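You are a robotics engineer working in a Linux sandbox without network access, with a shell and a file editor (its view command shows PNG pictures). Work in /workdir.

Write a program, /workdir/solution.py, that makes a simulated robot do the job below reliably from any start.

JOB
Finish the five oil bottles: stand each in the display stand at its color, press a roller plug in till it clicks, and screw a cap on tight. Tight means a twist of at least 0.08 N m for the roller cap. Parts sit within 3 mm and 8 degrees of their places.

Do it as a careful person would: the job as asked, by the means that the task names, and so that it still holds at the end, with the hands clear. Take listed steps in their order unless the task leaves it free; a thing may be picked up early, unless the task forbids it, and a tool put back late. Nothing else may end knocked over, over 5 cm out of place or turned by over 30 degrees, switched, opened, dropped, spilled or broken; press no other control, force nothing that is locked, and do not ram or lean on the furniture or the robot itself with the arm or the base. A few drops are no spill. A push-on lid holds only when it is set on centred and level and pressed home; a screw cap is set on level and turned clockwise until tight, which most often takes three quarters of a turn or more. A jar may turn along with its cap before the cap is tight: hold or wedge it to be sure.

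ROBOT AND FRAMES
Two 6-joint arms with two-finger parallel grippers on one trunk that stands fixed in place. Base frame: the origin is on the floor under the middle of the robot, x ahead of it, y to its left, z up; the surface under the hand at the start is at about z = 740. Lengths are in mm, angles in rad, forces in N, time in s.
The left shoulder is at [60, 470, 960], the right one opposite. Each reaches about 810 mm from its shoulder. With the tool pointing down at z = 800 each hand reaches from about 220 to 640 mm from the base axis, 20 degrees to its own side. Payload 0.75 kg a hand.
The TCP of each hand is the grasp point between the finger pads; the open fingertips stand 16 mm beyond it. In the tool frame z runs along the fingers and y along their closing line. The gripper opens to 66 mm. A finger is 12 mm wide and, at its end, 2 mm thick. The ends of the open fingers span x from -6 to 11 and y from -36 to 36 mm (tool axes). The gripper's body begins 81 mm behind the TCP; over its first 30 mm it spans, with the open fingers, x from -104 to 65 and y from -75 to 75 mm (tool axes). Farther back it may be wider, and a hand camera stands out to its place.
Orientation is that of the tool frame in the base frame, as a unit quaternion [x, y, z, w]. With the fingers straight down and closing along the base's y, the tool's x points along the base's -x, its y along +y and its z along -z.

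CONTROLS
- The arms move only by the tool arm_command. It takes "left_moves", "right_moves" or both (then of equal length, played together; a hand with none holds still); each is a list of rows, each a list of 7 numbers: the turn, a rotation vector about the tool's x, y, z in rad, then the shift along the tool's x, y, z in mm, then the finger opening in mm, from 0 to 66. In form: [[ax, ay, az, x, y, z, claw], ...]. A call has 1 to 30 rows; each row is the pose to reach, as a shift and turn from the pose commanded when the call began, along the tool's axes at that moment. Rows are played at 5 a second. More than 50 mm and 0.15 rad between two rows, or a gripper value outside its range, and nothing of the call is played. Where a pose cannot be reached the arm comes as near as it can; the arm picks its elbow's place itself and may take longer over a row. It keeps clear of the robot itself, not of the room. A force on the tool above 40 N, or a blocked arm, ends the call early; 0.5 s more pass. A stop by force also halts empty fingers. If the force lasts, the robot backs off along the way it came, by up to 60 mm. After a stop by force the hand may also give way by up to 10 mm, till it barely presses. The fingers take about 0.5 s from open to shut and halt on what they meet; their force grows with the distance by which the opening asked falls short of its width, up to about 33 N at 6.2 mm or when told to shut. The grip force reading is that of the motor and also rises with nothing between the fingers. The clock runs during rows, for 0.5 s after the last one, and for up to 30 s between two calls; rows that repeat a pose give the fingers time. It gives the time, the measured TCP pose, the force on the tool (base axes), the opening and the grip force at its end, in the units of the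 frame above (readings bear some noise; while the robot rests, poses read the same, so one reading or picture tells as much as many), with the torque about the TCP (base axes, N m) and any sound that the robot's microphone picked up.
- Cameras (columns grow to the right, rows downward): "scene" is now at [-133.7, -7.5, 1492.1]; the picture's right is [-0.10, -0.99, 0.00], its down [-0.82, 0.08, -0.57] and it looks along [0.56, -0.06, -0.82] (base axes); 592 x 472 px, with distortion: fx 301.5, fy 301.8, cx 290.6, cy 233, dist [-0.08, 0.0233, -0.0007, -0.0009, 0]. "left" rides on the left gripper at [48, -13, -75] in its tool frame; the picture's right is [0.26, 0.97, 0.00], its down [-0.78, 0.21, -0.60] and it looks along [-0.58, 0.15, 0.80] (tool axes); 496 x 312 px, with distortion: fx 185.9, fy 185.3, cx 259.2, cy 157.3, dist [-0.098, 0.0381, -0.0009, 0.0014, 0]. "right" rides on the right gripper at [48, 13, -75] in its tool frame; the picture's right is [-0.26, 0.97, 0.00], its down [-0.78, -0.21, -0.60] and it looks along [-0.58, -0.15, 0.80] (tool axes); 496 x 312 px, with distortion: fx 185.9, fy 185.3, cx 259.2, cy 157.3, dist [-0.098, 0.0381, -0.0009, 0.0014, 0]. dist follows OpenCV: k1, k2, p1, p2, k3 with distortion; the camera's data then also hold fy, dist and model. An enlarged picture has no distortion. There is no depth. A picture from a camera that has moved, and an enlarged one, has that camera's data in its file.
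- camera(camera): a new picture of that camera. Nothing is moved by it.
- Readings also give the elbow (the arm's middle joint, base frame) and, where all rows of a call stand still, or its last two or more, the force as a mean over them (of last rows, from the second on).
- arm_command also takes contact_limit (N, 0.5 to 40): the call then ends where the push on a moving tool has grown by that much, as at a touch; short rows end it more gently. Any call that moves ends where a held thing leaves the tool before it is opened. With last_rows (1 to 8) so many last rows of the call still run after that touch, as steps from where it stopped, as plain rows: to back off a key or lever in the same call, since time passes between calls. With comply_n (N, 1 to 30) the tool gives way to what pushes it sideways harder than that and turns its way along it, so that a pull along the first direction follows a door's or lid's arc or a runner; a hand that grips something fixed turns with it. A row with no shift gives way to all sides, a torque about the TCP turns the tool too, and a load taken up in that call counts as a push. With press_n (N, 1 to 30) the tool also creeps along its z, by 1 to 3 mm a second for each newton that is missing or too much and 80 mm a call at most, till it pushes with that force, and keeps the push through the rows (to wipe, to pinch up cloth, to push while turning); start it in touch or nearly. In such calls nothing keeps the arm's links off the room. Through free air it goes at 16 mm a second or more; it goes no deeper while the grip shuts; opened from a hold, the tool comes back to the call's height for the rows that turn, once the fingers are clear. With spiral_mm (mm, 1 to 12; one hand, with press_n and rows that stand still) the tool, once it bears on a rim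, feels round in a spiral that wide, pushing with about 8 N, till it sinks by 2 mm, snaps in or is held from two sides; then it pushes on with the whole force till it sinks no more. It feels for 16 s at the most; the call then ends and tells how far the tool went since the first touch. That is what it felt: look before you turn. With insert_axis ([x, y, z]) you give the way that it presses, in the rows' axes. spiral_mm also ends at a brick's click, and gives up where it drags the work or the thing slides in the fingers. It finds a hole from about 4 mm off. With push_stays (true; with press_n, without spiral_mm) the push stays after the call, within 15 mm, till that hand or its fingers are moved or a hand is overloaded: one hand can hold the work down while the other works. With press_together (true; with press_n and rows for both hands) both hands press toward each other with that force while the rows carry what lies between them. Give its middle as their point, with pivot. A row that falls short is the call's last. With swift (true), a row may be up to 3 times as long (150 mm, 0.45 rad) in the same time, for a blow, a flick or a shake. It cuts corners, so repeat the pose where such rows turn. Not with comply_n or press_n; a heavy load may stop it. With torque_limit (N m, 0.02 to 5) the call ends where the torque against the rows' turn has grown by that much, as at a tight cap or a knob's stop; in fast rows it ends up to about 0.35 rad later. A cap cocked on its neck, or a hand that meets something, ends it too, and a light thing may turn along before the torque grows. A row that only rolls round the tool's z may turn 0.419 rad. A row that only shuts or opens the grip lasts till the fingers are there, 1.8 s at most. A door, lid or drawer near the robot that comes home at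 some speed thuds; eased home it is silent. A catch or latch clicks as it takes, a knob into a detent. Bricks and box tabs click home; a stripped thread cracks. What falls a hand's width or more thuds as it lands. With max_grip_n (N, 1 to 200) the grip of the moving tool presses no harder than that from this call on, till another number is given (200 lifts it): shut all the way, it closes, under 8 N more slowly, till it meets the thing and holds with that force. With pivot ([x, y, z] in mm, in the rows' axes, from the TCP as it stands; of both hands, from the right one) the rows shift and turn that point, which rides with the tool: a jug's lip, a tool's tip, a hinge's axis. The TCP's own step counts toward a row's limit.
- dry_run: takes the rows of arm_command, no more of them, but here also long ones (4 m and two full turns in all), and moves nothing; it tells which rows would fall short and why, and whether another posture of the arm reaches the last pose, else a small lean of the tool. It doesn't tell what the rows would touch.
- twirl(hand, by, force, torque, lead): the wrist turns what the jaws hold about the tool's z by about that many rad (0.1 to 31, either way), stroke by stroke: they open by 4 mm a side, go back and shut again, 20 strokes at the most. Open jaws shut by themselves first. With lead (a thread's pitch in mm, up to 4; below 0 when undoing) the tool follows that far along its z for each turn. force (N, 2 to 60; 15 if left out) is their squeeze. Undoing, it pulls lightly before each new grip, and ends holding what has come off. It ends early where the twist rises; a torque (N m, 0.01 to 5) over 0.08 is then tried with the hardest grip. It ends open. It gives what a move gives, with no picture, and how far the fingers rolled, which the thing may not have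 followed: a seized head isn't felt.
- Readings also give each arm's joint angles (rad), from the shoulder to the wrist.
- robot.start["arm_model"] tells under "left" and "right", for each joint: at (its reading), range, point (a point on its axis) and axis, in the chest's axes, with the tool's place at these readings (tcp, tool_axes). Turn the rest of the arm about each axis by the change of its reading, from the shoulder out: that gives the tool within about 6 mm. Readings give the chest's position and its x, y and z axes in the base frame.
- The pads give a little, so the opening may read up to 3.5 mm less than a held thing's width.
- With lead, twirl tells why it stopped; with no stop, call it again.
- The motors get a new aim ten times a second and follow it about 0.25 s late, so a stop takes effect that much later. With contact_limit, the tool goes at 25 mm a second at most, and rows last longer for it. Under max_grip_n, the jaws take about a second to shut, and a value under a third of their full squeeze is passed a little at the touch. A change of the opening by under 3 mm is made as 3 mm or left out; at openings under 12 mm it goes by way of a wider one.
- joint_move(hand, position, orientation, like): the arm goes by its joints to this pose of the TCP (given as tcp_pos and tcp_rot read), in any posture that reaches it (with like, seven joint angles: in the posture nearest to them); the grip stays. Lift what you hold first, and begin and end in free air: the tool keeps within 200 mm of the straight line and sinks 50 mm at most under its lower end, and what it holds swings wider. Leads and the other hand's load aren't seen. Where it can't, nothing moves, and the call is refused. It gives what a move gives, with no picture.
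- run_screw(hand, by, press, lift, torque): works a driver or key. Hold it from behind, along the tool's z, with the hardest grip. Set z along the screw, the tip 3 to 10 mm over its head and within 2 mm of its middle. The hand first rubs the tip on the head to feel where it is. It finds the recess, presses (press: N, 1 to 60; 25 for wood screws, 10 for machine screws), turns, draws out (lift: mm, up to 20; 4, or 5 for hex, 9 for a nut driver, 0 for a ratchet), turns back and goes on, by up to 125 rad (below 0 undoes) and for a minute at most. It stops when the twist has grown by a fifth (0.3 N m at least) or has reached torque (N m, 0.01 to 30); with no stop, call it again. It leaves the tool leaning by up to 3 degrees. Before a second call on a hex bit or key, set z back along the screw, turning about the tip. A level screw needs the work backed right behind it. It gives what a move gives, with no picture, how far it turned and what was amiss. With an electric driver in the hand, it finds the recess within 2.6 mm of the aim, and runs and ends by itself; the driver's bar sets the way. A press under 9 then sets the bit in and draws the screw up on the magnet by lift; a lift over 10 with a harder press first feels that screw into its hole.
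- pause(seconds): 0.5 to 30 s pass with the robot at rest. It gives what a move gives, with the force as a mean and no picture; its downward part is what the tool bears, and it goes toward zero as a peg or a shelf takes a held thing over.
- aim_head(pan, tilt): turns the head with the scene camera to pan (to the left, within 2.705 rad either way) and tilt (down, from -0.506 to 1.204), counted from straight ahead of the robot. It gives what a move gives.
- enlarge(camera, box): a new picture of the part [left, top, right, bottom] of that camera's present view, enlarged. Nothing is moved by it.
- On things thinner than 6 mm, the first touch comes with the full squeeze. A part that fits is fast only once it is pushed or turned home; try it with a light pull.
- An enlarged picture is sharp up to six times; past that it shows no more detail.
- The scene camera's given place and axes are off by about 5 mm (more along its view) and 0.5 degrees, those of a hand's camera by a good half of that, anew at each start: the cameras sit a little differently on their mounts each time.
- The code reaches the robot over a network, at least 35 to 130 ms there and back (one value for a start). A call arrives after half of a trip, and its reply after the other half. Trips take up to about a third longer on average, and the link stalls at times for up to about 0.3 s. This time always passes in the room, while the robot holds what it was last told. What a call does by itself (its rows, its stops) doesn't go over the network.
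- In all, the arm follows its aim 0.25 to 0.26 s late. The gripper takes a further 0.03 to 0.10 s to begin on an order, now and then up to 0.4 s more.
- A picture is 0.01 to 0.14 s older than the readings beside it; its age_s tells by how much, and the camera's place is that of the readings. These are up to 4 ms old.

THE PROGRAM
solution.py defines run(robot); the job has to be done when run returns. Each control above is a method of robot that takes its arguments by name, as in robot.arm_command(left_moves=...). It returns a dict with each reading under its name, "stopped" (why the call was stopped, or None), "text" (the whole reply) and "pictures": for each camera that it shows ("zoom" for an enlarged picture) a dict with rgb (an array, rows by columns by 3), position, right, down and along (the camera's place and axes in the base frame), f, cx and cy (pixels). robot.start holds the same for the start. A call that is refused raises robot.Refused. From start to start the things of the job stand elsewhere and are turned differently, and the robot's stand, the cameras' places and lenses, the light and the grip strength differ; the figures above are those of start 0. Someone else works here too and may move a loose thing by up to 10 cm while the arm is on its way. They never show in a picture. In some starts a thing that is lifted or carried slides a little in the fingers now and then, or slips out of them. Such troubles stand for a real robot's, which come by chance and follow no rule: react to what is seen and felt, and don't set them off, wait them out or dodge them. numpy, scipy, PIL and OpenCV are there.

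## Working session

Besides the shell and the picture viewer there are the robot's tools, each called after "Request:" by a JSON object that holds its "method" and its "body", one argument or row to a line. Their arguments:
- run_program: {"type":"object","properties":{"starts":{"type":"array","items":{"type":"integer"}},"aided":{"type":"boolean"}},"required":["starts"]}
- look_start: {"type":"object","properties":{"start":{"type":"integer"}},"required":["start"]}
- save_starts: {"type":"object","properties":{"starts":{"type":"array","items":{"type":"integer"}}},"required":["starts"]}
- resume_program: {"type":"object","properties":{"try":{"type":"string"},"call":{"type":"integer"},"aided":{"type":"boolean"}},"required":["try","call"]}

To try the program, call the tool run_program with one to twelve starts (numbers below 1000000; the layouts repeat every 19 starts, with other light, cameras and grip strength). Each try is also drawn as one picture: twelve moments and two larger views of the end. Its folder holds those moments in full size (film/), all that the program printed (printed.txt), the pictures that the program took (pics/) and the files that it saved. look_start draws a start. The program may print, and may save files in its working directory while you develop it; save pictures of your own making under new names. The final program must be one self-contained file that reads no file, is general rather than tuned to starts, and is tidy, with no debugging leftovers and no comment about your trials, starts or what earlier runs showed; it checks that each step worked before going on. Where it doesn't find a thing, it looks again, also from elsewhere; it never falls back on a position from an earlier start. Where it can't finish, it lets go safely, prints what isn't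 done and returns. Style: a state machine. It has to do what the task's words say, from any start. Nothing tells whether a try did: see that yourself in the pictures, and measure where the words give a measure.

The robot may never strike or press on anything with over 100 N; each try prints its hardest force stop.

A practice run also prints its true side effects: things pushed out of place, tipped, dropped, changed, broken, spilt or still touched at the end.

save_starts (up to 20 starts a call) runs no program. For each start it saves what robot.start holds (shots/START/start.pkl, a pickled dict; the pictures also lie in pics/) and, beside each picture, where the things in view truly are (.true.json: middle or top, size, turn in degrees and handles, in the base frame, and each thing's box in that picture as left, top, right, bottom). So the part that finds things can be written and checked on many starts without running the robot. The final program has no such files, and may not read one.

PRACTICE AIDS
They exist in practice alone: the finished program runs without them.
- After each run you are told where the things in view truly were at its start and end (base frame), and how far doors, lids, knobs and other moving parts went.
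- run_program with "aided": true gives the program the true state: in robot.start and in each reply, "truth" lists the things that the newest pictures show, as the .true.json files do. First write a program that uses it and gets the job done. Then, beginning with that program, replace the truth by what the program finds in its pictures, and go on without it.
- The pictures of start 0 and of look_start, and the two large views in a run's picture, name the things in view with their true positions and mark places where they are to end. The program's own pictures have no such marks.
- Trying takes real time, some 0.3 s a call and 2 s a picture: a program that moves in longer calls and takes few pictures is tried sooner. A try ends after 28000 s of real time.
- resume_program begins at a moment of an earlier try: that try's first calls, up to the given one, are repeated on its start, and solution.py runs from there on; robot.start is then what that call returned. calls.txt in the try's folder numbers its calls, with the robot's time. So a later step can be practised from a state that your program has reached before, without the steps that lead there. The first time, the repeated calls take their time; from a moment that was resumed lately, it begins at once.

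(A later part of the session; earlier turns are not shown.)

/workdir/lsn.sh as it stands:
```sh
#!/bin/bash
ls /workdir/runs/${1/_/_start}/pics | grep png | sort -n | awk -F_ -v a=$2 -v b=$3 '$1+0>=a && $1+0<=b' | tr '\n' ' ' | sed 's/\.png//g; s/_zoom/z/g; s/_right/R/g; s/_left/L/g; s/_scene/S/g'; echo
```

```bash
cd /workdir && cat src/40_board.py src/50_arm.py
```

```text
# ------------------------------------------------------ board, stand, racks

class Box:
    def __init__(self, low, high):
        self.low, self.high = np.array(low, float), np.array(high, float)

    def corners(self):
        return grid(*zip(self.low, self.high))

    def points(self, step):
        return grid(*(np.linspace(a, b, int((b - a) / step) + 2) for a, b in zip(self.low, self.high)))

    def distance(self, points):
        excess = np.maximum(self.low - points, points - self.high)
        return norm(np.maximum(excess, 0), axis=-1) + np.minimum(excess.max(-1), 0)

    def screens(self, points, eye):
        """Whether the box stands between each point and the eye."""
        rays = eye - points + 1e-9
        near, far = (self.low + 0.3 - points) / rays, (self.high - 0.3 - points) / rays
        return np.maximum(np.minimum(near, far).max(-1), 0) < np.minimum(np.maximum(near, far).min(-1), 1)


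def screened(solids, points, eye):
    return np.any([box.screens(apply(inv(frame), points), apply(inv(frame), eye)) for frame, box in solids], 0)


def rectangle_edges(low, high, height, step, brink):
    """Rows of place, tangent and whether a side face lies below."""
    corners = np.array([[low[0], low[1], height], [high[0], low[1], height],
                        [high[0], high[1], height], [low[0], high[1], height]])
    rows = []
    for a, b in zip(corners, np.roll(corners, -1, 0)):
        count = int(norm(b - a) / step)
        rows.extend([*(a + (b - a) * (k + 0.5) / count), *unit(b - a), brink] for k in range(count))
    return np.array(rows)


class Block(Box):
    """A wooden block with a row of five holes, in the board's frame (z = 0 on its top)."""

    def __init__(self, centre, half, top, row, pitch, radius, floor):
        super().__init__([*np.subtract(centre, half), 0], [*np.add(centre, half), top])
        self.top = top
        self.holes = np.array([[row, centre[1] + k * pitch, floor] for k in range(-2, 3)], float)
        rims = [[*([x, y, top] + radius * spoke[:, 0]), *spoke[:, 1], False]
                for x, y, _ in self.holes for spoke in turn(2, np.arange(16) * np.pi / 8)]
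        self.edges = np.r_[rectangle_edges(self.low, self.high, top, 5.5, True), rims]


TABLE_TOP = 740.0
BOARD = Box((-140, -320, -9), (140, 320, 0))
STAND = Block((45, 0), (36, 122), 26.3, 52.8, 47, 10.4, 8.0)
BOTTLE_RACK = Block((-70, 179), (21, 121), 14.0, -70, 48, 10.7, 4.0)
PLUG_RACK = Block((-85, -180), (15, 110.5), 10.0, -85, 45, 5.5, 4.0)
PATCHES = np.array([[24.0, y, STAND.top] for y in STAND.holes[:, 1]])
PATCH_HALF = np.array([8.7, 16.5, 0])
BOARD_EDGES = np.r_[rectangle_edges(BOARD.low, BOARD.high, -1.5, 7, True), BOTTLE_RACK.edges, PLUG_RACK.edges]
PATCH_EDGES = [rectangle_edges(patch - PATCH_HALF, patch + PATCH_HALF, STAND.top, 4, False) for patch in PATCHES]
STAND_EDGES = np.concatenate([STAND.edges, *PATCH_EDGES])
WORKTOP = Box((-205, -560, -50), (280, 560, 200))
LEAFLET, LEAFLET_FOOT = Box((0, -232, 0), (30, 232, 320)), pose(turn(1, 25 * DEG), [205, 0, -9])
TOWEL = Box((215, -620, -9), (480, -320, 45))
WALL = Box((-900, -900, -750), (900, -635, 1500))
ROBOT_PLATE = Box((-240, -600, 700), (182, 600, 835))


def slide(view, edges, frame, shifts):
    """The pose, slid from a frame by about one of some (x, y, turn), in which edges meet the picture's; or None."""
    field, relative = view.grain(1.2), inv(view.pose) @ frame

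    def score(batch):
        turns = np.swapaxes(turn(2, batch[:, 2]), 1, 2)
        points = edges[:, :3] @ turns + batch[:, None] * [1, 1, 0]
        pixels, normals = view.trace(apply(relative, points), edges[:, 3:6] @ turns @ relative[:3, :3].T)
        return ((view.lookup(field, pixels) * doubled(normals)).sum(2) * (0.3 + edges[:, 6])).mean(1)

    for size in (3, 1, 0.3, 0):
        scores = np.concatenate([score(batch) for batch in np.array_split(shifts, len(shifts) // 1000 + 1)])
        best = shifts[np.argsort(-scores)[:12]]
        shifts = (best[:, None] + grid(*[np.arange(-2, 3)] * 3) * size * [1, 1, 0.2 * DEG]).reshape(-1, 3)
    return frame @ planar(*best[0]) if scores.max() > 0.3 else None


class Bench:
    """The board with its racks, the landmark that every camera is measured against, and the loose stand on it."""

    SLIDE = np.diag([1.0, 1.0, 0.008]) ** 2

    def __init__(self, board):
        self.board, self.stand = board, board

    @classmethod
    def find(cls, view):
        """Search a picture for the board; None if it does not show."""
        board = slide(view, np.r_[BOARD_EDGES, STAND_EDGES][::3], pose(None, (TABLE_TOP - BOARD.low[2]) * UP),
                      grid(np.arange(240, 700, 10.0), np.arange(-350, 351, 10.0), np.arange(-24, 25, 3) * DEG))
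        return None if board is None else cls(board)

    def follow(self, view):
        """Allow for the board or the stand having been shoved."""
        def moved(old, edges, least, most):
            edges = edges[~self.screens(apply(old, edges[:, :3]), view.pose[:3, 3])]
            new = slide(view, edges, old, grid(*[np.arange(-most, most + 1, 4)] * 2, np.arange(-9, 10) * DEG))
            return old if new is None or norm(apply(new - old, edges[:, :3]), axis=1).mean() < least else new

        self.board, self.stand = moved(self.board, BOARD_EDGES, 2.5, 36), moved(self.stand, STAND_EDGES, 3.5, 104)

    def blocks(self):
        return (self.stand, STAND), (self.board, BOTTLE_RACK), (self.board, PLUG_RACK)

    def surroundings(self):
        return (np.eye(4), ROBOT_PLATE), (self.board @ LEAFLET_FOOT, LEAFLET), (self.board, TOWEL), (self.board, WALL)

    def holes(self):
        return apply(self.stand, STAND.holes)

    def floor(self, point):
        """Height of the board or the table under a point."""
        over = BOARD.distance(apply(inv(self.board), point) * [1, 1, 0]) <= 0
        return self.board[2, 3] + np.where(over, 0, BOARD.low[2])

    def above_floor(self, points):
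        """Distance from points to the board or the table."""
        local = apply(inv(self.board), points)
        return np.minimum(BOARD.distance(local), local[..., 2] - BOARD.low[2])

    def screens(self, points, eye):
        return screened(self.blocks() + self.surroundings()[:1], points, eye)

    def moved_stand(self, values):
        return self.stand @ planar(*values[6:])

    def fit(self, view, guess, spread, reaches=(7, 5, 3, 2, 2)):
        """Match the outline: six values move the camera from the guess, three more move the stand."""
        edges = np.r_[BOARD_EDGES, STAND_EDGES]
        on_stand = np.arange(len(edges))[:, None] >= len(BOARD_EDGES)

        def seen(x, points):
            back = inv(guess @ to_pose(x))
            return np.where(on_stand, apply(back @ self.moved_stand(x), points), apply(back @ self.board, points))

        def outline(x):
            camera = guess @ to_pose(x)
            points = seen(x, edges[:, :3])
            tangents = seen(x, edges[:, :3] + edges[:, 3:6]) - points
            pixels, normals = view.trace(points, tangents)
            side_shows = (points * np.cross(tangents, camera[2, :3])).sum(1) * edges[:, 6] < 0
            keep = (points[:, 2] > 15) & view.shows(pixels) & ~side_shows
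            keep &= ~self.screens(apply(camera, points), camera[:3, 3])
            return normals[keep], lambda values: view.lens(seen(values, edges[:, :3])[keep])

        return view.match(outline, block_diag(spread, self.SLIDE), reaches)

    def camera_information(self, fit):
        """What a fit tells of the camera, wherever the stand may have slid."""
        camera, both, stand = fit.information[:6, :6], fit.information[:6, 6:], fit.information[6:, 6:]
        return camera - both @ np.linalg.solve(stand + inv(self.SLIDE), both.T)

    def guesses(self, view, span, pivot):
        """Camera poses, turned by up to span, under which the outline best meets the picture's edges."""
        edges = np.r_[BOARD_EDGES, STAND_EDGES][::2]
        relative, centre = inv(view.pose) @ self.board, pivot * UP
        points = apply(relative, edges[:, :3])
        pixels, normals = view.trace(points, edges[:, 3:6] @ relative[:3, :3].T)
        keep = (points[:, 2] > 15) & view.shows(pixels)
        field, wanted, local = view.grain(1.5), doubled(normals[keep]), points[keep] - centre
        steps = np.linspace(-span, span, 27)
        turns = grid(steps, steps, steps[1::2])
        matrices = Rotation.from_rotvec(turns).as_matrix()
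        score = np.concatenate([(view.lookup(field, view.lens(local @ batch + centre)) * wanted).sum((1, 2))
                                for batch in np.array_split(matrices, 20)])
        for _ in range(6):
            best = score.argmax()
            yield view.pose @ about(centre, matrices[best])
            score[norm(turns - turns[best], axis=1) < span / 3.5] = -np.inf


# ----------------------------------------------------------- head and arms

SAFE_HEIGHT = 862.0
WIDE_OPEN = 66.0
FULL_SQUEEZE, LIGHT_SQUEEZE = 200, 10
# The hand in the tool frame: height, back, front and thickness of a finger, and boxes round the rest.
FINGER_SECTIONS = np.array([(16.0, -3, 8, 2), (10, -5, 10, 4.2), (4, -7, 12.5, 6.3), (-4, -9.5, 15.5, 9.2),
                            (-14, -13, 19, 13), (-26, -17, 24, 17), (-40, -21, 29, 22), (-62, -29, 27, 27)])
FINGER = np.concatenate([grid(np.linspace(back, front, 4), (0, thick), [z])
                         for z, back, front, thick in FINGER_SECTIONS])
FINGERTIP = np.array([2.5, 0, 16])
HAND = np.concatenate([Box(low, high).points(step) for low, high, step in (
    ((-32, -75, -105), (20, 75, -80), 26), ((-112, -25, -142), (-55, 25, -97), 46), ((41, -25, -97), (65, 25, -73), 26),
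    ((-35, -33, -150), (33, 33, -140), 70), ((-45, -45, -245), (45, 45, -160), 90))])


def finger_points(opening):
    return (FINGER + [0, opening / 2, 0]) * np.array([[[1, 1, 1]], [[1, -1, 1]]])


class Trouble(Exception):
    """A step did not work; the state machine decides how to go on."""


class Camera:
    def __init__(self, robot, name):
        self.robot, self.name = robot, name
        self.latest = self.whole()

    def whole(self):
        self.latest = View(self.robot.camera(camera=self.name)["pictures"][self.name])
        return self.latest

    def enlarged(self, point, span):
        """A picture that is span mm high at a point of the camera's frame."""
        size = self.latest.size
        half = size / 2 * np.clip(span * self.latest.focal[1] / max(point[2], 20) / size[1], 1 / 6, 0.99)
        middle = np.clip(self.latest.lens(point), half, size - half)
        box = np.round(np.r_[middle - half, middle + half]).tolist()
        return View(self.robot.enlarge(camera=self.name, box=box)["pictures"]["zoom"])


class Head:
    """The scene camera, with its error measured against the board."""

    SPREAD = np.diag([0.01] * 3 + [5.0] * 3) ** 2
    GAZES = (None, (0, 0.95), (-0.5, 0.95), (0.5, 0.95), (0, 0.7))

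    def __init__(self, robot):
        self.robot, self.camera = robot, Camera(robot, "scene")
        self.error = np.eye(4)

    def find_bench(self):
        for gaze in self.GAZES:
            if gaze:
                self.robot.aim_head(pan=gaze[0], tilt=gaze[1])
            view = self.camera.whole()
            bench = Bench.find(view)
            if bench:
                fit = bench.fit(view, view.pose, self.SPREAD, (4, 3, 2, 2))
                self.error = to_pose(fit.values)
                return bench
        return None

    def follow(self, bench):
        bench.follow(self.picture(bench.board[:3, 3], 560))

    def picture(self, point, span):
        view = self.camera.enlarged(apply(inv(self.camera.latest.given @ self.error), point), span)
        view.pose = view.given @ self.error
        return view


class Calibration:
    """Where a hand truly is, learnt from its camera's views of the board.

    The unknowns are six joint offsets, the camera's seat on the hand, the shoulder's
    place and how far each joint bends under weight. What the newest view leaves over
    is put down to play in the joints and holds until the arm next travels.
    """

    SPREAD = np.r_[np.array([1.5, 1.5, 1.5, 3, 3, 3]) * DEG, [0.3 * DEG] * 3, [2.0] * 3, [8.0] * 3,
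                   np.array([0.01, 0.08, 0.25, 0.5, 0.5, 0.01]) * DEG]
    PLAY = np.array([0.08, 0.05, 0.07, 0.25, 0.15, 0.2]) * DEG
    STEPS = SPREAD * 1e-3

    def __init__(self, kinematics, mount):
        self.kin, self.nominal_mount = kinematics, mount
        self.values, self.spread = np.zeros(len(self.SPREAD)), np.diag(self.SPREAD ** 2)
        self.play = np.zeros(6)
        self.sightings = []

    def mount(self, values=None):
        return self.nominal_mount @ to_pose((self.values if values is None else values)[6:12])

    def tool(self, q, values=None, play=None):
        values = self.values if values is None else values
        play = self.play if play is None else play
        return shifted(self.kin.forward(q + values[:6] + values[15:] * self.kin.weight(q) + play), values[12:15])

    def joints(self, frame):
        """The joint readings at which the tool truly has this pose."""
        rough, _ = self.postures(frame)
        return rough - self.values[15:] * self.kin.weight(rough) - self.play

    def postures(self, frames):
        """Rough joint readings for many poses, and the reach left over."""
        q, reach = self.kin.solve(shifted(frames, -self.values[12:15]))
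        return q - self.values[:6], reach

    def linearise(self, q, camera):
        def miss(x):
            return to_twist(inv(camera) @ self.tool(q, x[6:], x[:6]) @ self.mount(x[6:]))

        error, slope = jacobian(miss, np.r_[np.zeros(6), self.values], np.r_[[1e-5] * 6, self.STEPS])
        return error, slope[:, 6:], slope[:, :6] * self.PLAY

    def camera_spread(self, q):
        _, slope, play = self.linearise(q, self.tool(q) @ self.mount())
        return slope @ self.spread @ slope.T + play @ play.T + np.diag([0.001 ** 2] * 3 + [0.2 ** 2] * 3)

    def learn(self, q, camera, information):
        noise = inv(information + np.diag([1.0] * 3 + [1e-4] * 3)) + np.diag([0.0007 ** 2] * 3 + [0.12 ** 2] * 3)
        self.sightings.append({"q": q, "camera": camera, "noise": noise})
        for _ in range(4):
            normal, pull = np.diag(self.SPREAD ** -2.0), self.values / self.SPREAD ** 2
            for seen in self.sightings:
                if "at" not in seen or abs(self.values - seen["at"])[:6].max() > 0.2 * DEG:
                    seen["at"], seen["model"] = self.values, self.linearise(seen["q"], seen["camera"])
                error, slope, play = seen["model"]
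                error = error + slope @ (self.values - seen["at"])
                weight = inv(seen["noise"] + play @ play.T)
                trust = 1 / (1 + error @ weight @ error / 20) if "used" in seen else 1.0
                seen["used"] = True
                normal, pull = normal + trust * slope.T @ weight @ slope, pull + trust * slope.T @ weight @ error
            self.values, self.spread = self.values - np.linalg.solve(normal, pull), inv(normal)
        error, _, play = self.linearise(q, camera)
        self.play = -self.PLAY * (play.T @ np.linalg.solve(noise + play @ play.T, error))


class Arm:
    """One arm, moved by true poses, with its joints' friction and softness allowed for."""

    # A joint rests anywhere between a low and a high lag behind its command (rad, and rad for each N m of weight).
    LOW_LAG = np.array([[-2.5, -3.4, 2.2, -2.8, -2.5, -3.0], [0, 1.15, -1.36, 11, 7, 0]]) / 1000
    HIGH_LAG = np.array([[2.5, 10.8, 3.4, 2.8, 3.0, 3.0], [0, 4.21, 3.16, 11, 7, 0]]) / 1000
    SAG = np.array([0, 2.55, 1.2, 11, 7, 0]) / 1000
    STIFFNESS = np.array([170.0, 200, 400, 75, 140, 20])

    def __init__(self, robot, side):
        self.robot, self.side, self.camera = robot, side, Camera(robot, side)
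        self.kin = Kinematics(robot.start["arm_model"][side], robot.start["chest position"])
        self.read(robot.start)
        self.commanded, self.claw = self.reading, float(np.clip(self.opening, 0, WIDE_OPEN))
        self.cal = Calibration(self.kin, inv(self.reading) @ self.camera.latest.given)
        self.load = None        # the held thing, with its frame in the tool frame
        self.squeeze = FULL_SQUEEZE
        self.clicked = False    # whether a click was heard since the fingers last shut
        self.snags = []         # tool poses at which something went wrong
        self.parked = False
        self.adrift = True      # whether the commanded pose is only roughly known

    def read(self, reply):
        side = self.side
        self.reading = pose(Rotation.from_quat(reply[side + "_tcp_rot"]).as_matrix(), reply[side + "_tcp_pos"])
        self.q = self.polish(np.delete(reply[side + "_joint angles"], 2), self.reading)
        self.opening = reply[side + "_opening"]

    def polish(self, q, reading):
        """Joint angles near q that agree with the finer pose reading."""
        frame, points, axes = self.kin.chain(q)
        slope = np.c_[axes * 100, np.cross(axes, frame[:3, 3] - points)].T
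        error = np.r_[100 * to_twist(reading @ inv(frame))[:3], reading[:3, 3] - frame[:3, 3]]
        return q + np.linalg.solve(slope.T @ slope + 900 * np.eye(6), slope.T @ error)

    @property
    def tool(self):
        return self.cal.tool(self.q)

    def holds(self):
        return self.load is not None and self.claw == 0 and self.opening > 5

    def load_points(self):
        return apply(self.tool @ self.load.frame, self.load.shape.skin)

    def rest(self, q):
        """The command under which the joints stay at q."""
        return q - self.SAG * self.kin.weight(q)

    def lead(self, q, heading):
        """The command that draws each joint to q from the side given by its heading (-1 to 1)."""
        heading, rest = np.clip(heading, -1, 1), self.rest(q)
        fixed, weighted = np.where(heading > 0, self.LOW_LAG, self.HIGH_LAG)
        return rest + abs(heading) * (q - fixed - weighted * self.kin.weight(q) - rest)

    def push(self, q, force, heading=0.0):
        """The command under which the tool, at q, pushes with a force."""
        torque = self.kin.levers(q + self.cal.values[:6], self.cal.tool(q)[:3, 3]) @ force
        return self.lead(q, heading + torque) + torque / self.STIFFNESS

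    def play(self, aims, claw=None):
        """Set the fingers, then play joint commands as rows."""
        path = [self.commanded] * (1 if claw in (None, self.claw) else 4)
        self.claw = self.claw if claw is None else float(claw)
        self.parked = False
        for aim in aims:
            path.extend(stages(path[-1], self.kin.forward(aim), 45, 0.145))
        for first in range(1, len(path), 30):
            frames = path[first:first + 30]
            rows = [[*to_twist(inv(self.commanded) @ frame).tolist(), self.claw] for frame in frames]
            self.note(self.robot.arm_command(max_grip_n=self.squeeze, **{self.side + "_moves": rows}), frames[-1])

    def note(self, reply, commanded):
        self.read(reply)
        self.commanded = commanded
        self.clicked |= any(sound in reply["text"] for sound in ("snap", "click"))
        if reply["stopped"] or "out of reach" in reply["text"]:
            self.commanded, self.adrift = self.reading, True
            raise Trouble(f"the {self.side} arm {reply['stopped'] or 'fell short of its aim'}")

    def follow(self, frames, claw=None):
        """Lead the tool through poses, each joint ahead by its friction."""
        path = [self.q] + [self.cal.joints(frame).clip(self.kin.low + 0.02, self.kin.high - 0.02) for frame in frames]
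        aims, heading = [], np.zeros(6)
        for before, q in zip(path, path[1:]):
            heading = np.clip(heading + (q - before) / 0.0004, -1, 1)
            aims.append(self.lead(q, heading))
        self.play(aims + aims[-1:] * 2, claw)

    def line(self, frame, speed, claw=None):
        """Go straight to a pose, at a speed in mm a second."""
        self.follow(stages(self.tool, frame, 0.2 * speed, 0.08), claw)

    def settle(self, frame, within, tries=3):
        for _ in range(tries):
            if norm((self.tool - frame)[:3, 3] * [1, 1, 0.3]) < within:
                return
            goal = self.cal.joints(frame)
            self.play([self.lead(goal, (goal - self.q) / 0.0008)] * 3)

    def raised(self, frame):
        """The pose lifted until the hand and its load clear all that stands on the table."""
        points = [HAND, *finger_points(WIDE_OPEN)]
        if self.load:
            points.append(apply(self.load.frame, self.load.shape.skin))
        return shifted(frame, UP * max(SAFE_HEIGHT - apply(frame, np.concatenate(points))[:, 2].min(), 0))

    def reachable(self, frame):
        """The raised pose, drawn toward the shoulder until it is within easy reach."""
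        frame = self.raised(frame)
        while self.cal.postures(frame)[1] < 25:
            frame = shifted(frame, 5 * unit((self.kin.shoulder - frame[:3, 3]) * [1, 1, 0]))
        return frame

    def plate_room(self, frame, opening):
        """The fingers' distance from the robot's plate as the robot reckons it, by its readings."""
        return ROBOT_PLATE.distance(apply(self.kin.forward(self.cal.joints(frame)), finger_points(opening))).min()

    def rise(self, claw=None):
        self.line(self.raised(self.tool), 60, claw)

    def travel(self, frame, claw=None):
        """Go up, across by the joints and straight down to a pose."""
        if self.raised(self.tool)[2, 3] > self.tool[2, 3] + 5:
            self.rise()
        if self.adrift:
            self.anchor()
        self.cal.play = np.zeros(6)
        above = self.raised(frame)
        change = self.cal.joints(above) - self.q
        count = int(norm(change * [1.8, 1.6, 1.4, 1, 1, 1]) / 0.12) + 1
        across = [self.raised(self.cal.tool(self.q + change * (k + 1) / count)) for k in range(count)]
        self.follow(across + [above] + stages(above, frame, 14, 0.1), claw)

    def anchor(self):
        """Rows count from the commanded pose, which no reading tells: command a known one where the arm is."""
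        aim = self.rest(self.q)
        frame = self.kin.forward(aim)
        reply = self.robot.joint_move(hand=self.side, position=frame[:3, 3].tolist(),
                                      orientation=Rotation.from_matrix(frame[:3, :3]).as_quat().tolist(),
                                      like=np.insert(aim, 2, 0).tolist())
        self.note(reply, frame)
        self.adrift = False

    def park(self):
        if not self.parked:
            self.travel(pose(facing(0, 0), [300, -520 * self.kin.sense, 1000]))
            self.parked = True

    def shut(self):
        self.clicked = False
        self.play([], 0)

    def relax(self):
        self.play([self.rest(self.q)] * 2)

    def press(self, forces, ceiling=np.inf):
        """Push straight down, harder each time, until it clicks; give up where the tool stays above a ceiling."""
        start, frame, trim = self.q, self.tool, np.zeros(6)
        with suppress(Trouble):     # a stop by force only ends the pushing
            for force in forces:
                self.play([self.push(start, -force * UP) + trim] * 4)
                if self.clicked or self.tool[2, 3] < frame[2, 3] - 10 or (force >= 12 and self.tool[2, 3] > ceiling):
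                    break
                trim += 0.7 * (self.cal.joints(shifted(frame, (self.tool - frame)[2, 3] * UP)) - self.q)
        self.relax()
        return self.clicked

    def twist(self, frames, force):
        """Lead the tool through poses while it pushes with a force."""
        path = np.array([self.cal.joints(frame) for frame in frames])
        aims = [self.push(q, force, step / 0.002) for q, step in zip(path, np.gradient(path, axis=0))]
        self.play(aims[:1] + aims + aims[-1:] + [self.rest(path[-1])] * 2, claw=0)

    def picture(self, point=None, span=None):
        """A picture from this hand's camera, whole or enlarged about a point, with the best known pose."""
        camera = self.tool @ self.cal.mount()
        view = self.camera.whole() if point is None else self.camera.enlarged(apply(inv(camera), point), span)
        self.q = self.polish(self.q, view.given @ inv(self.cal.nominal_mount))
        view.pose = self.tool @ self.cal.mount()
        for finger in finger_points(self.opening):
            view.hide(apply(self.tool, finger), 0.012 * view.focal[0])
        return view

    def picture_past_load(self, point=None, span=None):
        view = self.picture(point, span)
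        if self.load:
            view.hide(self.load_points(), 0.008 * view.focal[0])
        return view

    def locate(self, bench):
        """Measure the hand's pose against the board, and the stand's against both."""
        view = self.picture_past_load()
        spread = self.cal.camera_spread(self.q)
        wobble = np.sqrt(np.trace(spread[:3, :3]))
        unsure = wobble > 0.7 * DEG
        guesses = bench.guesses(view, min(3 * wobble, 11 * DEG), 60) if unsure else [view.pose]
        fits = [(guess, bench.fit(view, guess, 4 * spread)) for guess in guesses]
        guess, fit = max(fits, key=lambda pair: pair[1].matches)
        if fit.matches < (60 if unsure else 25) or fit.share < 0.5:
            return False
        self.cal.learn(self.q, guess @ to_pose(fit.values), bench.camera_information(fit))
        if not unsure:
            bench.stand = bench.moved_stand(bench.fit(view, self.tool @ self.cal.mount(), 1e-4 * spread).values)
        return True
```

```bash
cd /workdir && cat src/60_plan.py src/48_world.py; sed -n 484,497p runs/052_start232/out.txt | cut -c1-260
```

```text
# ---------------------------------------------------------------- planning

SPIN_STEP = 10 * DEG
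SPINS = np.array([pose(rotation) for rotation in turn(2, np.arange(36) * SPIN_STEP)])
LEANS = np.array([0, 12, 24, 32, 40, 46, 51, 56, 61, 66]) * DEG
OTHER_LEANS = np.array([78, 90, 105, 120, 130, -50, -62, -76, -90]) * DEG
SKEWS = np.array([-25, 0, 25, 90, 155, 180, 205, 270]) * DEG
GAPS, GAP_COSTS = np.array([7.0, 4.5, 3.0, 1.7]), np.array([0.0, 0.04, 0.2, 0.7])
TOO_COSTLY = 15.0

Way = namedtuple("Way", "cost arm frame opening")
Move = namedtuple("Move", "cost thing place take shelf")


def side_grip(part, lean):
    """The tool's pose in a part's frame: leaning from its axis, with the camera toward its lower end."""
    height = part.hold + part.bite * abs(np.cos(lean)) + 5.5 * abs(np.sin(lean))
    return pose(facing(0, lean), height * UP) @ pose(None, part.bite * UP - FINGERTIP)


def all_grips(part):
    """Grips and their costs. Those in which a part can be fitted come first; the rest serve to lay it elsewhere."""
    grips = [(side_grip(part, lean), 0.0) for lean in np.r_[LEANS, OTHER_LEANS]]
    if part is not BOTTLE:
        for skew, aside in grid(SKEWS, (-2.5, 0, 2.5)):
            across = pose(facing(0, np.pi / 2) @ turn(2, skew), part.mark * UP)
            grips.append((across @ pose(None, [aside, 0, part.bite] - FINGERTIP),
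                          0.1 + 0.8 * abs(np.sin(skew)) + 0.1 * abs(aside)))
    return map(np.array, zip(*grips))


class Ways:
    """What it costs each arm to be at a thing, for each grip and each turn about the thing's axis."""

    def __init__(self, world, arms, thing, grips, lift=True):
        self.arms = arms
        self.frames = thing.frame @ SPINS @ grips[:, None]
        self.cost = np.full((len(arms),) + self.frames.shape[:2], np.inf)
        self.spans = np.zeros(self.frames.shape[:2] + (2,))
        usable = (abs(self.frames[..., 2, 1]) < 0.45) & (self.frames[..., 2, 2] < -0.3)
        rise = (SAFE_HEIGHT - apply(thing.frame, thing.shape.skin)[:, 2].min()) * UP
        for cost, arm in zip(self.cost, arms):
            cost[usable] = np.max([arm.kin.strain(*arm.cal.postures(shifted(self.frames[usable], shift)))
                                   for shift in (0, rise * lift)], 0)
        usable = self.cost.min(0) < TOO_COSTLY
        frames = self.frames[usable]

        def crowding(points, easy, hard, pardon):
            points = points @ np.swapaxes(frames[:, :3, :3], 1, 2) + frames[:, None, :3, 3]
            free = np.minimum(world.clearance(points, thing), world.bench.above_floor(points + pardon * UP))
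            return penalty(free.min(-1), easy, hard)

        across = frames[:, :3, 1] @ apply(thing.frame, thing.shape.skin).T + inv(frames)[:, 1, 3:]
        spans = np.array([across.max(1), -across.min(1)])
        opened = FINGER + (spans[:, None] + GAPS[:, None])[..., None, None] * [0, 1, 0]
        fingers = np.array([crowding(finger * [1, side, 1], 4, 1, 3.5) for finger, side in zip(opened, (1, -1))])
        fingers += GAP_COSTS[:, None]
        if thing.upright:
            fingers[:] = fingers.mean(0)
        self.spans[usable] = (spans + GAPS[fingers.argmin(1)]).T
        self.cost[:, usable] += (fingers.min(1).sum(0) + crowding(HAND, 16, 7, 0)
                                 + 4 * frames[:, 2, 1] ** 2 + 0.25 * (1 + frames[:, 2, 2]))
        if lift and STAND.distance(apply(inv(world.bench.stand), thing.centre) * [1, 1, 0]) <= 0:
            self.cost[:, usable] += 0.8 * (frames[:, :3, 2] @ world.bench.stand[:3, 1]) ** 4  # the row hides the seat
        for cost, arm in zip(self.cost, arms):
            for snag in arm.snags:
                apart = self.frames - snag
                cost += (norm(apart[..., :3, :3], axis=(2, 3)) < 0.5) & (norm(apart[..., :2, 3], axis=2) < 20)
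            for index in zip(*np.nonzero((cost < TOO_COSTLY) & (ROBOT_PLATE.distance(self.frames[..., :3, 3]) < 70))):
                cost[index] += penalty(arm.plate_room(self.frames[index], self.spans[index].sum() + 6), 7, 2)

    def best(self, arm=0, grip=0):
        spin = self.cost[arm, grip].argmin()
        first, second = self.spans[grip, spin]
        frame = self.frames[grip, spin] @ pose(None, [0, (first - second) / 2, 0])
        return Way(self.cost[arm, grip, spin], self.arms[arm], frame, first + second)


class Planner:
    def __init__(self, world, arms):
        self.world, self.arms = world, arms

    def remoteness(self, place):
        """Far holes are served first, since a hand must lean over the nearer ones to reach them."""
        return min(norm(self.world.bench.holes()[place.index] - arm.kin.shoulder) for arm in self.arms)

    def change(self, preferred):
        """The cost of changing arms."""
        return np.array([[0.15 * (arm is not preferred)] for arm in self.arms])

    def shelves(self, part, slopes=(0,)):
        """Poses on free spots of the board in which a part can be put down for a new grip."""
        spots = apply(self.world.bench.board, grid(np.arange(-100, 101, 20), np.arange(-280, 281, 20), [0]))
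        crowding = penalty(self.world.clearance(spots + 8 * UP), 60, 30)
        left, right = (((norm(spots - arm.kin.shoulder, axis=1) - 500) / 200) ** 2 for arm in self.arms)
        for index in {np.argmin(crowding + stretch) for stretch in (left, right, np.maximum(left, right))}:
            if part is not PLUG:
                yield Thing(part, pose(None, spots[index]))
            for yaw, slope in grid(np.arange(0, 360, 30) * DEG, slopes):
                rise = (part.width * np.cos(slope) + part.length * abs(np.sin(slope))) / 2
                yield Thing(part, lying(part, spots[index] + rise * UP, yaw, slope))

    def move(self, pairs, preferred):
        """The cheapest move for one of the (thing, place) pairs: to its place, or to a shelf on the way."""
        part = pairs[0][0].shape
        grips, risks = all_grips(part)
        fitting = np.r_[penalty(LEANS, 34 * DEG, 14 * DEG) + penalty(LEANS, 52 * DEG, 68 * DEG),
                        np.full(len(grips) - len(LEANS), np.inf)]

        def ways(thing):
            return Ways(self.world, self.arms, thing, grips)

        takes = {thing: ways(thing) for thing, _ in pairs}
        places = {place for _, place in pairs}
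        fits = {place: ways(self.world.seated(place, part)).cost.min(2) + fitting for place in places}

        def option(thing, place, shelf, onward):
            cost = takes[thing].cost.min(2) + risks + onward + self.change(preferred)
            take = takes[thing].best(*np.unravel_index(cost.argmin(), cost.shape))
            return Move(cost.min() + self.world.distrust(thing), thing, place, take, shelf)

        moves = [option(thing, place, None, fits[place]) for thing, place in pairs]
        if min(move.cost for move in moves) > 1.2:
            for shelf in self.shelves(part):
                there = ways(shelf).cost.min(2)
                moves += [option(thing, place, shelf, there + 1 + (there + fits[place]).min())
                          for thing, place in pairs]
        return min(moves, key=lambda move: move.cost - self.remoteness(move.place) / 50)

    def put(self, arm, goals):
        """The best of some goals for what an arm holds, flat or upright if it can be, and the way to be there."""
        grip = inv(arm.load.frame)[None]
        options = [(goal, Ways(self.world, [arm], goal, grip).best()) for goal in goals]
        return min(options, key=lambda pair: pair[1].cost + 5 * abs(pair[0].axis[2]) * norm(pair[0].axis[:2]))

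    def sweep(self, thing, steps, preferred):
        """The way to grip a seated thing that lets the hand go clockwise round it, and by what angle."""
        grips = np.array([side_grip(thing.shape, lean) for lean in LEANS])
        ways = Ways(self.world, self.arms, thing, grips, lift=False)
        worst = np.maximum.accumulate([np.roll(ways.cost, k, 2) for k in range(max(steps) + 1)])
        cost = np.array([worst[count] + self.change(preferred)[..., None] + 6 / (count + 1) for count in steps])
        index, arm, grip, spin = np.unravel_index(cost.argmin(), cost.shape)
        opening = ways.spans[grip, spin - np.arange(steps[index] + 1)].sum(1).min()
        return Way(cost.min(), self.arms[arm], ways.frames[grip, spin], opening), steps[index] * SPIN_STEP


# ------------------------------------------------------------ what is known

EMPTY, STANDING, PLUG_SET, PLUG_HOME, CAP_SET, TIGHT = range(6)
NEEDS = (BOTTLE, PLUG, PLUG, CAP, CAP, None)
LEFT_TO_DO = ("has no bottle", "has no plug", "has its plug not pressed home", "has no cap", "has its cap not tight")


class Place:
    """A hole of the stand and how far its bottle has got."""

    def __init__(self, index, colour):
        self.index, self.colour = index, colour
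        self.stage = EMPTY
        self.shape = None
        self.gap = 0.0          # by which the plug or cap stands above its home
        self.clicked = False
        self.flush = 0          # how often in a row the plug was seen to sit flush
        self.wedged = False     # whether the cap has just been turned with the bottle wedged
        self.tries = dict.fromkeys(PARTS, 0)

    def update(self, shape, gap):
        """Take in what a look has shown.

        A plug whose click was missed is home if it stays flush under three more presses.
        """
        self.flush = self.flush + 1 if shape is PLUGGED and gap < 1.2 else 0
        self.clicked &= shape is not BOTTLE
        tight = (self.stage == TIGHT and gap < 1) or (self.wedged and (gap < 0.15 or self.gap - 0.08 < gap < 0.6))
        self.shape, self.gap, self.wedged = shape, gap, False
        self.stage = {None: EMPTY, BOTTLE: STANDING, PLUGGED: PLUG_HOME if self.clicked or self.flush > 3 else PLUG_SET,
                      CAPPED: TIGHT if tight else CAP_SET}[shape]


class World:
    """The bench, the loose things on it and the places in the stand."""

    CONVINCING = {BOTTLE: 0.55, PLUG: 0.5, CAP: 0.62}

    def __init__(self, bench, colours):
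        self.bench = bench
        self.places = [Place(index, colour) for index, colour in enumerate(colours)]
        self.loose, self.doubts = [], []

    def bottle(self, place):
        return Thing(place.shape, pose(None, self.bench.holes()[place.index]))

    def placed(self):
        return [self.bottle(place) for place in self.places if place.shape]

    def suited(self, place):
        """The loose things that could be this place's next part."""
        part = NEEDS[place.stage]
        return [thing for thing in self.loose if thing.shape is part and thing.place in (None, place.index)]

    def seated(self, place, part):
        return Thing(part, pose(None, self.bench.holes()[place.index] + part.seat * UP))

    def clearance(self, points, apart=None):
        """Distance from points to the nearest obstacle, save the table and what stands where the thing apart is."""
        things = [thing for thing in self.loose + self.placed() if not apart or thing.distance(apart.at(2)) > 0]
        solids = self.bench.blocks() + self.bench.surroundings() + tuple((np.eye(4), thing) for thing in things)
        flat, out = points.reshape(-1, 3), np.full(points.shape[:-1], 60.0)
        if len(flat):
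            middle = flat.mean(0)
            extent = norm(flat - middle, axis=1).max()
            for frame, solid in solids:
                if solid.distance(apply(inv(frame), middle)) < extent + 10:
                    out = np.minimum(out, solid.distance(apply(inv(frame), points)))
        return out

    def observe(self, view, near):
        """Bring the loose things up to date with a picture."""
        finder = Finder(view, self.bench, near)

        def shows(thing, share=0.75, scale=1.2):
            return finder.exposed(thing) > share and view.scale(thing.centre) > scale

        for bottle in self.placed():
            finder.explain(bottle)
        seen = []
        for part in (BOTTLE, CAP, PLUG):
            for thing in sorted(self.candidates(finder, part), key=lambda found: -found.score):
                old = next((old for old in self.loose if old.shape is part and old not in seen
                            and thing.distance(old.centre) < 2), None)
                convincing = thing.score + 0.05 * bool(old) > self.CONVINCING[part]
                if convincing and shows(thing, 0.45, 1.0) and not any(map(thing.overlaps, seen)):
                    if shows(thing) or not old or thing.score > old.score:
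                        self.record(view, thing, old)
                    seen.append(old or thing)
                    finder.explain(thing)
        self.loose = seen + [old for old in self.loose if not shows(old) and not any(map(old.overlaps, seen))]

    def forget_faint(self):
        self.loose = [thing for thing in self.loose if thing.score > self.CONVINCING[thing.shape] + 0.1]

    def candidates(self, finder, part):
        wanted = [(place.index, place.colour) for place in self.places if place.stage == EMPTY]
        for index, colour in wanted if part is BOTTLE else [(None, None)]:
            known = [old for old in self.loose if old.shape is part and old.place == index]
            for thing in finder.find(part, colour, known):
                if thing.score > self.CONVINCING[part] - 0.08:
                    thing.place = index
                    thing.score = (thing.score + self.measure(finder.view, thing, thorough=False)) / 2
                    yield thing

    def record(self, view, thing, old):
        """Merge a sighting with what was known of the same thing."""
        if thing.shape is CAP:
            thing.heading = cap_heading(view, self.bench, thing)
            thing.heading += 0.8 * old.heading * round(old.axis @ thing.axis) if old else 0
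            if thing.heading < 0:
                thing.frame, thing.heading = thing.frame @ pose(turn(0, np.pi), CAP.length * UP), -thing.heading
        if old:
            vars(old).update(vars(thing))

    def doubt(self, thing):
        """Forget a thing that was not as it seemed, and trust what is seen there less from now on."""
        self.loose = [other for other in self.loose if other is not thing]
        self.doubts.append(thing.centre)

    def distrust(self, thing):
        letdowns = sum(thing.distance(spot) < 5 for spot in self.doubts)
        return letdowns + penalty(thing.score - self.CONVINCING[thing.shape], 0.05, 0)

    def measure(self, view, thing, thorough=True):
        """Fit a loose thing's pose closely; the share of its outline that was found."""
        spread = (0.5, 0.5, 2, 2, 0.7, 0.01) if thing.upright else (4, 2.5, 0.7, 2, 2, 0.01)
        thing.frame, fit = refine(view, self.bench, thing.shape, thing.frame, spread, thorough=thorough)
        return fit.share

    def examine(self, view, place):
        """Find out from a picture what stands in a place."""
        hole = self.bench.holes()[place.index]
        frame, body = refine(view, self.bench, BODY, pose(None, hole), (1, 1, 1.5, 1.5, 0.7, 0.01))
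        front = turn(2, bearing(view.pose[:3, 3] - hole) + np.linspace(-1.1, 1.1, 12))[..., 0]

        def colours(radius, low, high):
            points = apply(frame, radius * front + np.linspace(low, high, 9)[:, None, None] * UP)
            return cv2.split(cv2.cvtColor(view.sample(view.project(points)).clip(0, 255) / 255, cv2.COLOR_RGB2HSV))

        hue, saturation, _ = colours(9, 28, 49)
        nearest = np.argmin([hue_gap(hue, other.colour[0]) for other in self.places], 0)
        if body.share < 0.52 or np.mean((nearest == place.index) & (saturation > 0.15)) < 0.55:
            place.update(None, 0.0)
            return
        white = np.percentile(view.image.max(2), 90) / 255
        _, saturation, brightness = colours(-2.5, 68.5, 70)
        pale_mouth = np.median(brightness * (1 - saturation)) > 0.27 * white
        dark_crown = np.median(colours(-7, 78, 87)[2]) < 0.55 * white
        guesses = [(PLUGGED, 0), (PLUGGED, 3.6)] if pale_mouth else [(BOTTLE, 0)]
        guesses += [(CAPPED, gap) for gap in (0, 1.8, 3.6, 5.4, 7.2) if dark_crown]
        spread = (1.5, 1.5, 1.5, 1.5, 0.8, 1.5)
        trials = [(shape, gap, refine(view, self.bench, shape, frame, spread, gap, thorough=False)[1])
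                  for shape, gap in guesses]
        shape, gap, fit = max(trials, key=lambda trial: trial[2].share + 0.15 * (trial[0] is CAPPED))
        place.update(shape, gap + fit.values[5])
```

```bash
cd /workdir && grep -E "strokes|  d 0|TROUBLE|follow" runs/052_start213/out.txt | cut -c1-200 | sed -E 's/plug \[[^]]*\] t[0-9]+ //' | head -40; cat dev/x_drift.py
```

```text
  44    follow [-0.0  0.0  0.0] [ 0.0  0.0 -0.0]
 152    follow [-0.0  0.0  0.0] [ 0.0 -0.0  0.0]
 466    strokes place 4 right lean 0 h 120 > -100 q0 [ 1.0  0.9  0.9  0.0  1.3 -1.1] q1 [0.9 0.8 0.9 0.0 1.3 2.8] open 34.99368305732128 cost 0.32
 469       d 0 20.4 [ 0.1 -1.0 -3.2] bottle [  0.2   0.8 792.0] t2 cap [  1.2   1.8 833.0] t2 stand [ 382.0 -110.0  763.0] t0 rel -171 [-90.0]
 475       d 0 20.2 [-0.7 -1.3 -3.5] bottle [ -0.8  -0.2 792.0] t0 cap [  0.2  -0.2 832.0] t0 stand [ 381.0 -110.0  763.0] t0 rel -25 [-90.0]
 481       d 0 19.9 [-0.2 -0.8 -3.3] bottle [  0.2   0.8 791.0] t1 cap [  0.2   0.8 830.0] t1 stand [ 381.0 -110.0  763.0] t0 rel 121 [-90.0]
 489    strokes place 4 right lean 12 h 40 > -10 q0 [ 1.0  0.7  1.2 -0.1  1.0  0.4] q1 [ 1.0  0.8  1.1 -0.2  1.2  1.3] open 34.99368305732126 cost 1.01
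 491       d 0 19.9 [-1.8 -1.6 -3.2] bottle [  0.1   0.1 792.0] t1 cap [ -0.9   0.1 830.0] t1 stand [ 381.0 -110.0  763.0] t0 rel 69 [-90.0]
 495       d 0 19.8 [-1.6 -1.5 -3.1] bottle [ -0.9   0.1 792.0] t2 cap [ -1.9   0.1 830.0] t2 stand [ 379.0 -109.0  763.0] t0 rel 41 [-91.0]
 499       d 0 20.2 [-2.9 -0.1 -3.0] bottle [ -2.9   3.1 792.0] t3 cap [ -4.9   2.1 830.0] t3 stand [ 367.0 -104.0  763.0] t0 rel 41 [-97.0]
 503 TROUBLE the stand is not where it was
 508    follow [-0.0  0.0  0.0] [-14.0  11.0  -6.8]
 515    follow [-0.0  0.0  0.0] [ 0.0  0.0 -0.0]
 551    strokes place 3 right lean 0 h 120 > -100 q0 [ 0.9  0.7  1.2  0.0  1.2 -1.1] q1 [0.9 0.7 1.2 0.0 1.2 2.7] open 34.99368305732128 cost 0.26
 554       d 0 19.8 [ 0.8 -0.6 -1.5] bottle [  0.5   1.0 791.0] t1 cap [  1.5   1.0 833.0] t1 stand [ 367.0 -104.0  763.0] t0 rel 18 [-97.0]
 560       d 0 20.1 [ 0.1 -0.2 -2.9] bottle [  0.5  -0.0 791.0] t1 cap [  0.5   1.0 832.0] t1 stand [ 367.0 -104.0  763.0] t0 rel 165 [-97.0]
 566       d 0 20.2 [ 0.1 -0.5 -2.9] bottle [  0.5  -0.0 791.0] t0 cap [  0.5   1.0 830.0] t1 stand [ 367.0 -104.0  763.0] t0 rel -48 [-97.0]
 574    strokes place 3 right lean 0 h -0 > -50 q0 [0.9 0.7 1.2 0.0 1.2 1.0] q1 [0.9 0.7 1.2 0.0 1.2 1.9] open 34.99368305732128 cost 1.00
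 576       d 0 19.6 [ 0.3 -2.2 -1.7] bottle [  0.5   0.1 791.0] t0 cap [  0.5   0.1 830.0] t0 stand [ 367.0 -104.0  763.0] t0 rel -94 [-97.0]
 580       d 0 19.6 [ 0.0 -1.4 -3.3] bottle [ -0.5   0.1 791.0] t0 cap [ -0.5   1.1 829.0] t0 stand [ 367.0 -104.0  763.0] t0 rel -126 [-97.0]
 584       d 0 20.6 [-1.1 -1.9 -5.0] bottle [ -0.5   0.1 792.0] t1 cap [ -1.5   1.1 830.0] t1 stand [ 367.0 -104.0  763.0] t0 rel -129 [-97.0]
_st=Job.strokes; _play=Arm.play; ON=[0]
def _strokes(j,arc,path,force,spare):
    ON[0]=1; P('   strokes place',j.place.index,j.arm.side,'lean %.0f'%(np.arccos(-arc[0][2,2])/DEG),'h %.0f > %.0f'%(bearing(-arc[0][:3,0])/DEG,bearing(-arc[-1][:3,0])/DEG),'q0',j.arm.cal.joints(arc[0]),'q1',j.arm.cal.joints(arc[-1]),'open',j.way.opening,'cost %.2f'%j.way.cost); j._arc=arc
    try: _st(j,arc,path,force,spare)
    finally: ON[0]=0
def _pl(a,aims,claw=None):
    _play(a,aims,claw)
    if ON[0]:
        r=RB[0].camera(camera=a.side); j=J[0]
        P('      d',int(a.claw),'%.1f'%a.opening,(a.tool-j._arc[0 if a.claw else -1])[:3,3],stack(j.world,j.place),[(t['yaw']) for t in r['truth'] if 'stand' in t['name']])
Job.strokes=_strokes; Arm.play=_pl
STOP=lambda j,name: j.world and sum(p.stage==TIGHT for p in j.world.places)>=2 or RB[0].n>900 or j.setbacks>2
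```

```bash
cd /workdir && cat dev/t_rebuild.py; cat src/45_things.py | sed -n 1,144p; cat runs/050_start226/printed.txt; ./lsn.sh 050_226 440 500
```

```text
exec(open('/workdir/dev/t_replay.py').read())
def rebuild(d,s):
    r=RB[0]=Fake(d); r.start=pickle.load(open('shots/%d/start.pkl'%s,'rb'))
    fs=sorted((int(os.path.basename(f).split('_')[0]),os.path.basename(f).split('_')[1][0]) for f in glob.glob(d+'/pics/*.png'))
    ns=[n for n,_ in fs if n]
    r.q=ns[:5]; j=Job(r)
    for a in j.arms: a.parked=True
    j.prepare()
    for i,n in enumerate(ns[5:19]):
        arm=j.arms[i//7]; v=View(pic(d,n)); arm.q=arm.kin.solve(v.given@inv(arm.cal.nominal_mount))[0]; arm.opening=40; arm.cal.play=np.zeros(6); r.q=[n]; arm.locate(j.bench)
    return j
def headview(j,n):
    v=View(pic(RB[0].d,n)); v.pose=v.given@j.head.error; return v,v.on_plane(v.size/2,759)


# ------------------------------------------------------ bottles, plugs, caps

class Shape:
    """A solid of revolution about z, which starts at its lower end."""

    def __init__(self, profile, rings, cuts=(), joint=np.inf):
        self.joint = joint
        self.radii, self.heights = np.array(profile, float).T
        self.rings = np.array(rings, float)
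        self.radius, self.length = self.radii.max(), self.heights[-1]
        levels = np.unique(np.r_[self.heights, cuts, np.arange(0, self.length, 4)])
        self.skin = (spokes(20)[:, None] * self.girth(levels)[:, None] + levels[:, None] * UP).reshape(-1, 3)
        self.pieces = [(self.skin[:, 2] >= low) & (self.skin[:, 2] <= high)
                       for low, high in zip((0, *cuts), (*cuts, self.length))]

    def girth(self, heights):
        return np.interp(heights, self.heights, self.radii, 0, 0)

    def outline(self, eye, step):
        """Points and tangents of the edges that show from an eye."""
        heights = np.arange(step / 2, self.length, step)
        radii, slope = self.girth(heights), (self.girth(heights + 0.01) - self.girth(heights)) / 0.01
        cosine = (radii + slope * (eye[2] - heights)) / max(norm(eye[:2]), 1e-6)
        graze = np.arctan2(eye[1], eye[0]) + np.arccos(np.clip(cosine, -1, 1)) * [[1], [-1]]
        outward = turn(2, graze)[..., 0]
        sides = np.c_[outward * radii[:, None] + heights[:, None] * UP, outward * slope[:, None] + UP]
        rows = [sides[:, (abs(cosine) < 1) & (abs(slope) < 2)].reshape(-1, 6)]
        for radius, height in self.rings:
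            turns = turn(2, np.arange(0, 2 * np.pi, step / radius))
            rows.append(np.c_[turns[..., 0] * radius + height * UP, turns[..., 1]])
        rows = np.concatenate(rows)
        sight = rows[:, :3] + unit(eye - rows[:, :3]) * np.geomspace(0.6, self.length, 14)[:, None, None]
        covered = (norm(sight[..., :2], axis=2) < self.girth(sight[..., 2]) - 0.06).any(0)
        return rows[~covered, :3], unit(rows[~covered, 3:])


class Part(Shape):
    """A shape that is handled.

    mark: height of its most telling spot; width: where it is gripped; hold: the lowest height that the
    fingers may cover; bite: how far they reach past the axis; seat and rim: heights over the floor of the
    stand's hole at which it comes to rest, and which it must clear on its way there.
    """

    def __init__(self, name, profile, rings, cuts, mark, width, hold, bite, seat, rim):
        super().__init__(profile, rings, cuts)
        self.name, self.mark, self.width = name, mark, width
        self.hold, self.bite, self.seat, self.rim = hold, bite, seat, rim


LABEL = (24.0, 52.2)
GLASS, GLASS_RINGS = [(9.3, 0), (10, 1), (10, 54)], [(9.6, 0.1), (10, LABEL[0]), (10, LABEL[1])]
NECK = [(7.4, 57.3), (7.5, 65), (7.2, 66), (7.2, 68.99)]
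ROLLER = np.array([(7.45, 0), (7.45, 1.5), (6.95, 1.51), (6.95, 10.5), (5.3, 12.4),
                   (4.6, 12.41), (3.4, 14.2), (1.8, 15.2), (0.3, 15.6)])
ROLLER_RINGS = ROLLER[[0, 1, 3, 4]]
SLEEVE, SLEEVE_RINGS = np.array([(10.6, 0), (10.6, 31), (9.8, 32)]), np.array([(10.6, 0), (10.3, 31.7)])
BOTTLE = Part("bottle", GLASS + NECK, GLASS_RINGS + [(7.1, 69)], LABEL + (57.3,),
              mark=38, width=20, hold=36, bite=7, seat=0, rim=18.5)
PLUG = Part("plug", [(4.6, 0), (5.25, 0.8), (5.25, 7.69), *ROLLER + (0, 7.7)],
            [(4.8, 0.1), *ROLLER_RINGS + (0, 7.7)], (7.69, 9.21),
            mark=12, width=14, hold=10.3, bite=4, seat=65.5, rim=69)
CAP = Part("cap", SLEEVE, SLEEVE_RINGS, (), mark=16, width=21.2, hold=17, bite=7, seat=62, rim=84.6)
PARTS = (BOTTLE, PLUG, CAP)
BODY = Shape(GLASS, GLASS_RINGS)
PLUGGED = Shape([*GLASS, *NECK, *ROLLER + (0, 69)], [*GLASS_RINGS, *ROLLER_RINGS + (0, 69)], joint=69)
CAPPED = Shape([*GLASS, (8, 56.49), *SLEEVE + (0, 56.5)], [*GLASS_RINGS, *SLEEVE_RINGS + (0, 56.5)], joint=56.5)


class Thing:
    """A bottle, plug or cap and what is known of it."""

    def __init__(self, shape, frame):
        self.shape, self.frame = shape, frame
        self.score = 0.0
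        self.place = None       # of a bottle: the index of its colour
        self.heading = 0.0      # of a cap: how surely its axis points to the closed end

    @property
    def axis(self):
        return self.frame[:3, 2]

    @property
    def centre(self):
        return self.at(self.shape.length / 2)

    @property
    def upright(self):
        return abs(self.axis[2]) > 0.7

    def at(self, height):
        return self.frame[:3, 3] + np.multiply.outer(height, self.axis)

    def distance(self, points):
        local = apply(inv(self.frame), points)
        half = self.shape.length / 2
        excess = np.stack([norm(local[..., :2], axis=-1) - self.shape.radius, abs(local[..., 2] - half) - half], -1)
        return norm(np.maximum(excess, 0), axis=-1) + np.minimum(excess.max(-1), 0)

    def overlaps(self, other):
        """Whether two things are too close for both to be there."""
        return other.distance(self.centre) < 2 or other.distance(apply(self.frame, self.shape.skin)).min() < -3


def lying(shape, centre, yaw, slope=0.0):
    """The frame of a thing on its side; its x points down."""
    rotation = turn(2, yaw) @ turn(1, np.pi / 2 - slope)
    return pose(rotation, centre - rotation[:, 2] * shape.length / 2)


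def visible_edges(view, bench, shape, frame, step):
    """The edge points of a thing that show: in its own frame, as pixels, their normals, and their share."""
    eye = view.pose[:3, 3]
    points, tangents = shape.outline(apply(inv(frame), eye), step)
    relative = inv(view.pose) @ frame
    pixels, normals = view.trace(apply(relative, points), tangents @ relative[:3, :3].T)
    keep = view.shows(pixels) & ~bench.screens(apply(frame, points), eye)
    return points[keep], pixels[keep], normals[keep], keep.mean()


def refine(view, bench, shape, frame, spread, gap=0.0, thorough=True):
    """Fit a thing's pose to a picture; if thorough, also starting from poses round about.

    spread is that of two turns (in degrees) and three shifts in its own frame, and of the gap at its joint.
    """
    middle = pose(None, UP * shape.length / 2)

    def moved(x):
        return frame @ middle @ to_pose(np.insert(x, 2, 0)) @ inv(middle)

    def outline(x):
        points, _, normals, _ = visible_edges(view, bench, shape, moved(x), shape.radius / 10)
        rise = (points[:, 2:] >= shape.joint) * UP
        return normals, lambda values: view.project(apply(moved(values), points + (gap + values[5]) * rise))

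    scale = view.scale(frame[:3, 3])
    reaches = np.geomspace(max(2.5 * scale, 3), max(0.6 * scale, 2), 5)
    spread = np.diag(np.multiply(spread, [DEG, DEG, 1, 1, 1, 1]) ** 2)
    steps = 2.7 * turn(2, np.arange(6 * thorough) * np.pi / 3)[..., 0] @ view.pose[:3, :3].T @ frame[:3, :3]
    fits = [view.match(outline, spread, reaches, faint=6, start=np.r_[0, 0, step, 0]) for step in [np.zeros(3), *steps]]
    fit = max(fits, key=lambda fit: fit.share + 0.03 * (fit is fits[0]))
    return moved(fit.values), fit
grasp: the left arm stopped in row 5 (left hand): the held thing left the tool; the commanded pose is now the measured one
insert: the plug has tipped between the fingers
insert: the bottle is not where it was
check: the stand is not where it was
insert: the bottle is not where it was
All five bottles stand at their colours, plugged and capped.
441R 442z 444R 445z 448R 449z 451R 452z 453z 455R 456z 458R 459z 466z 468z 469R 470z 485z 487z 488R 489z 
```

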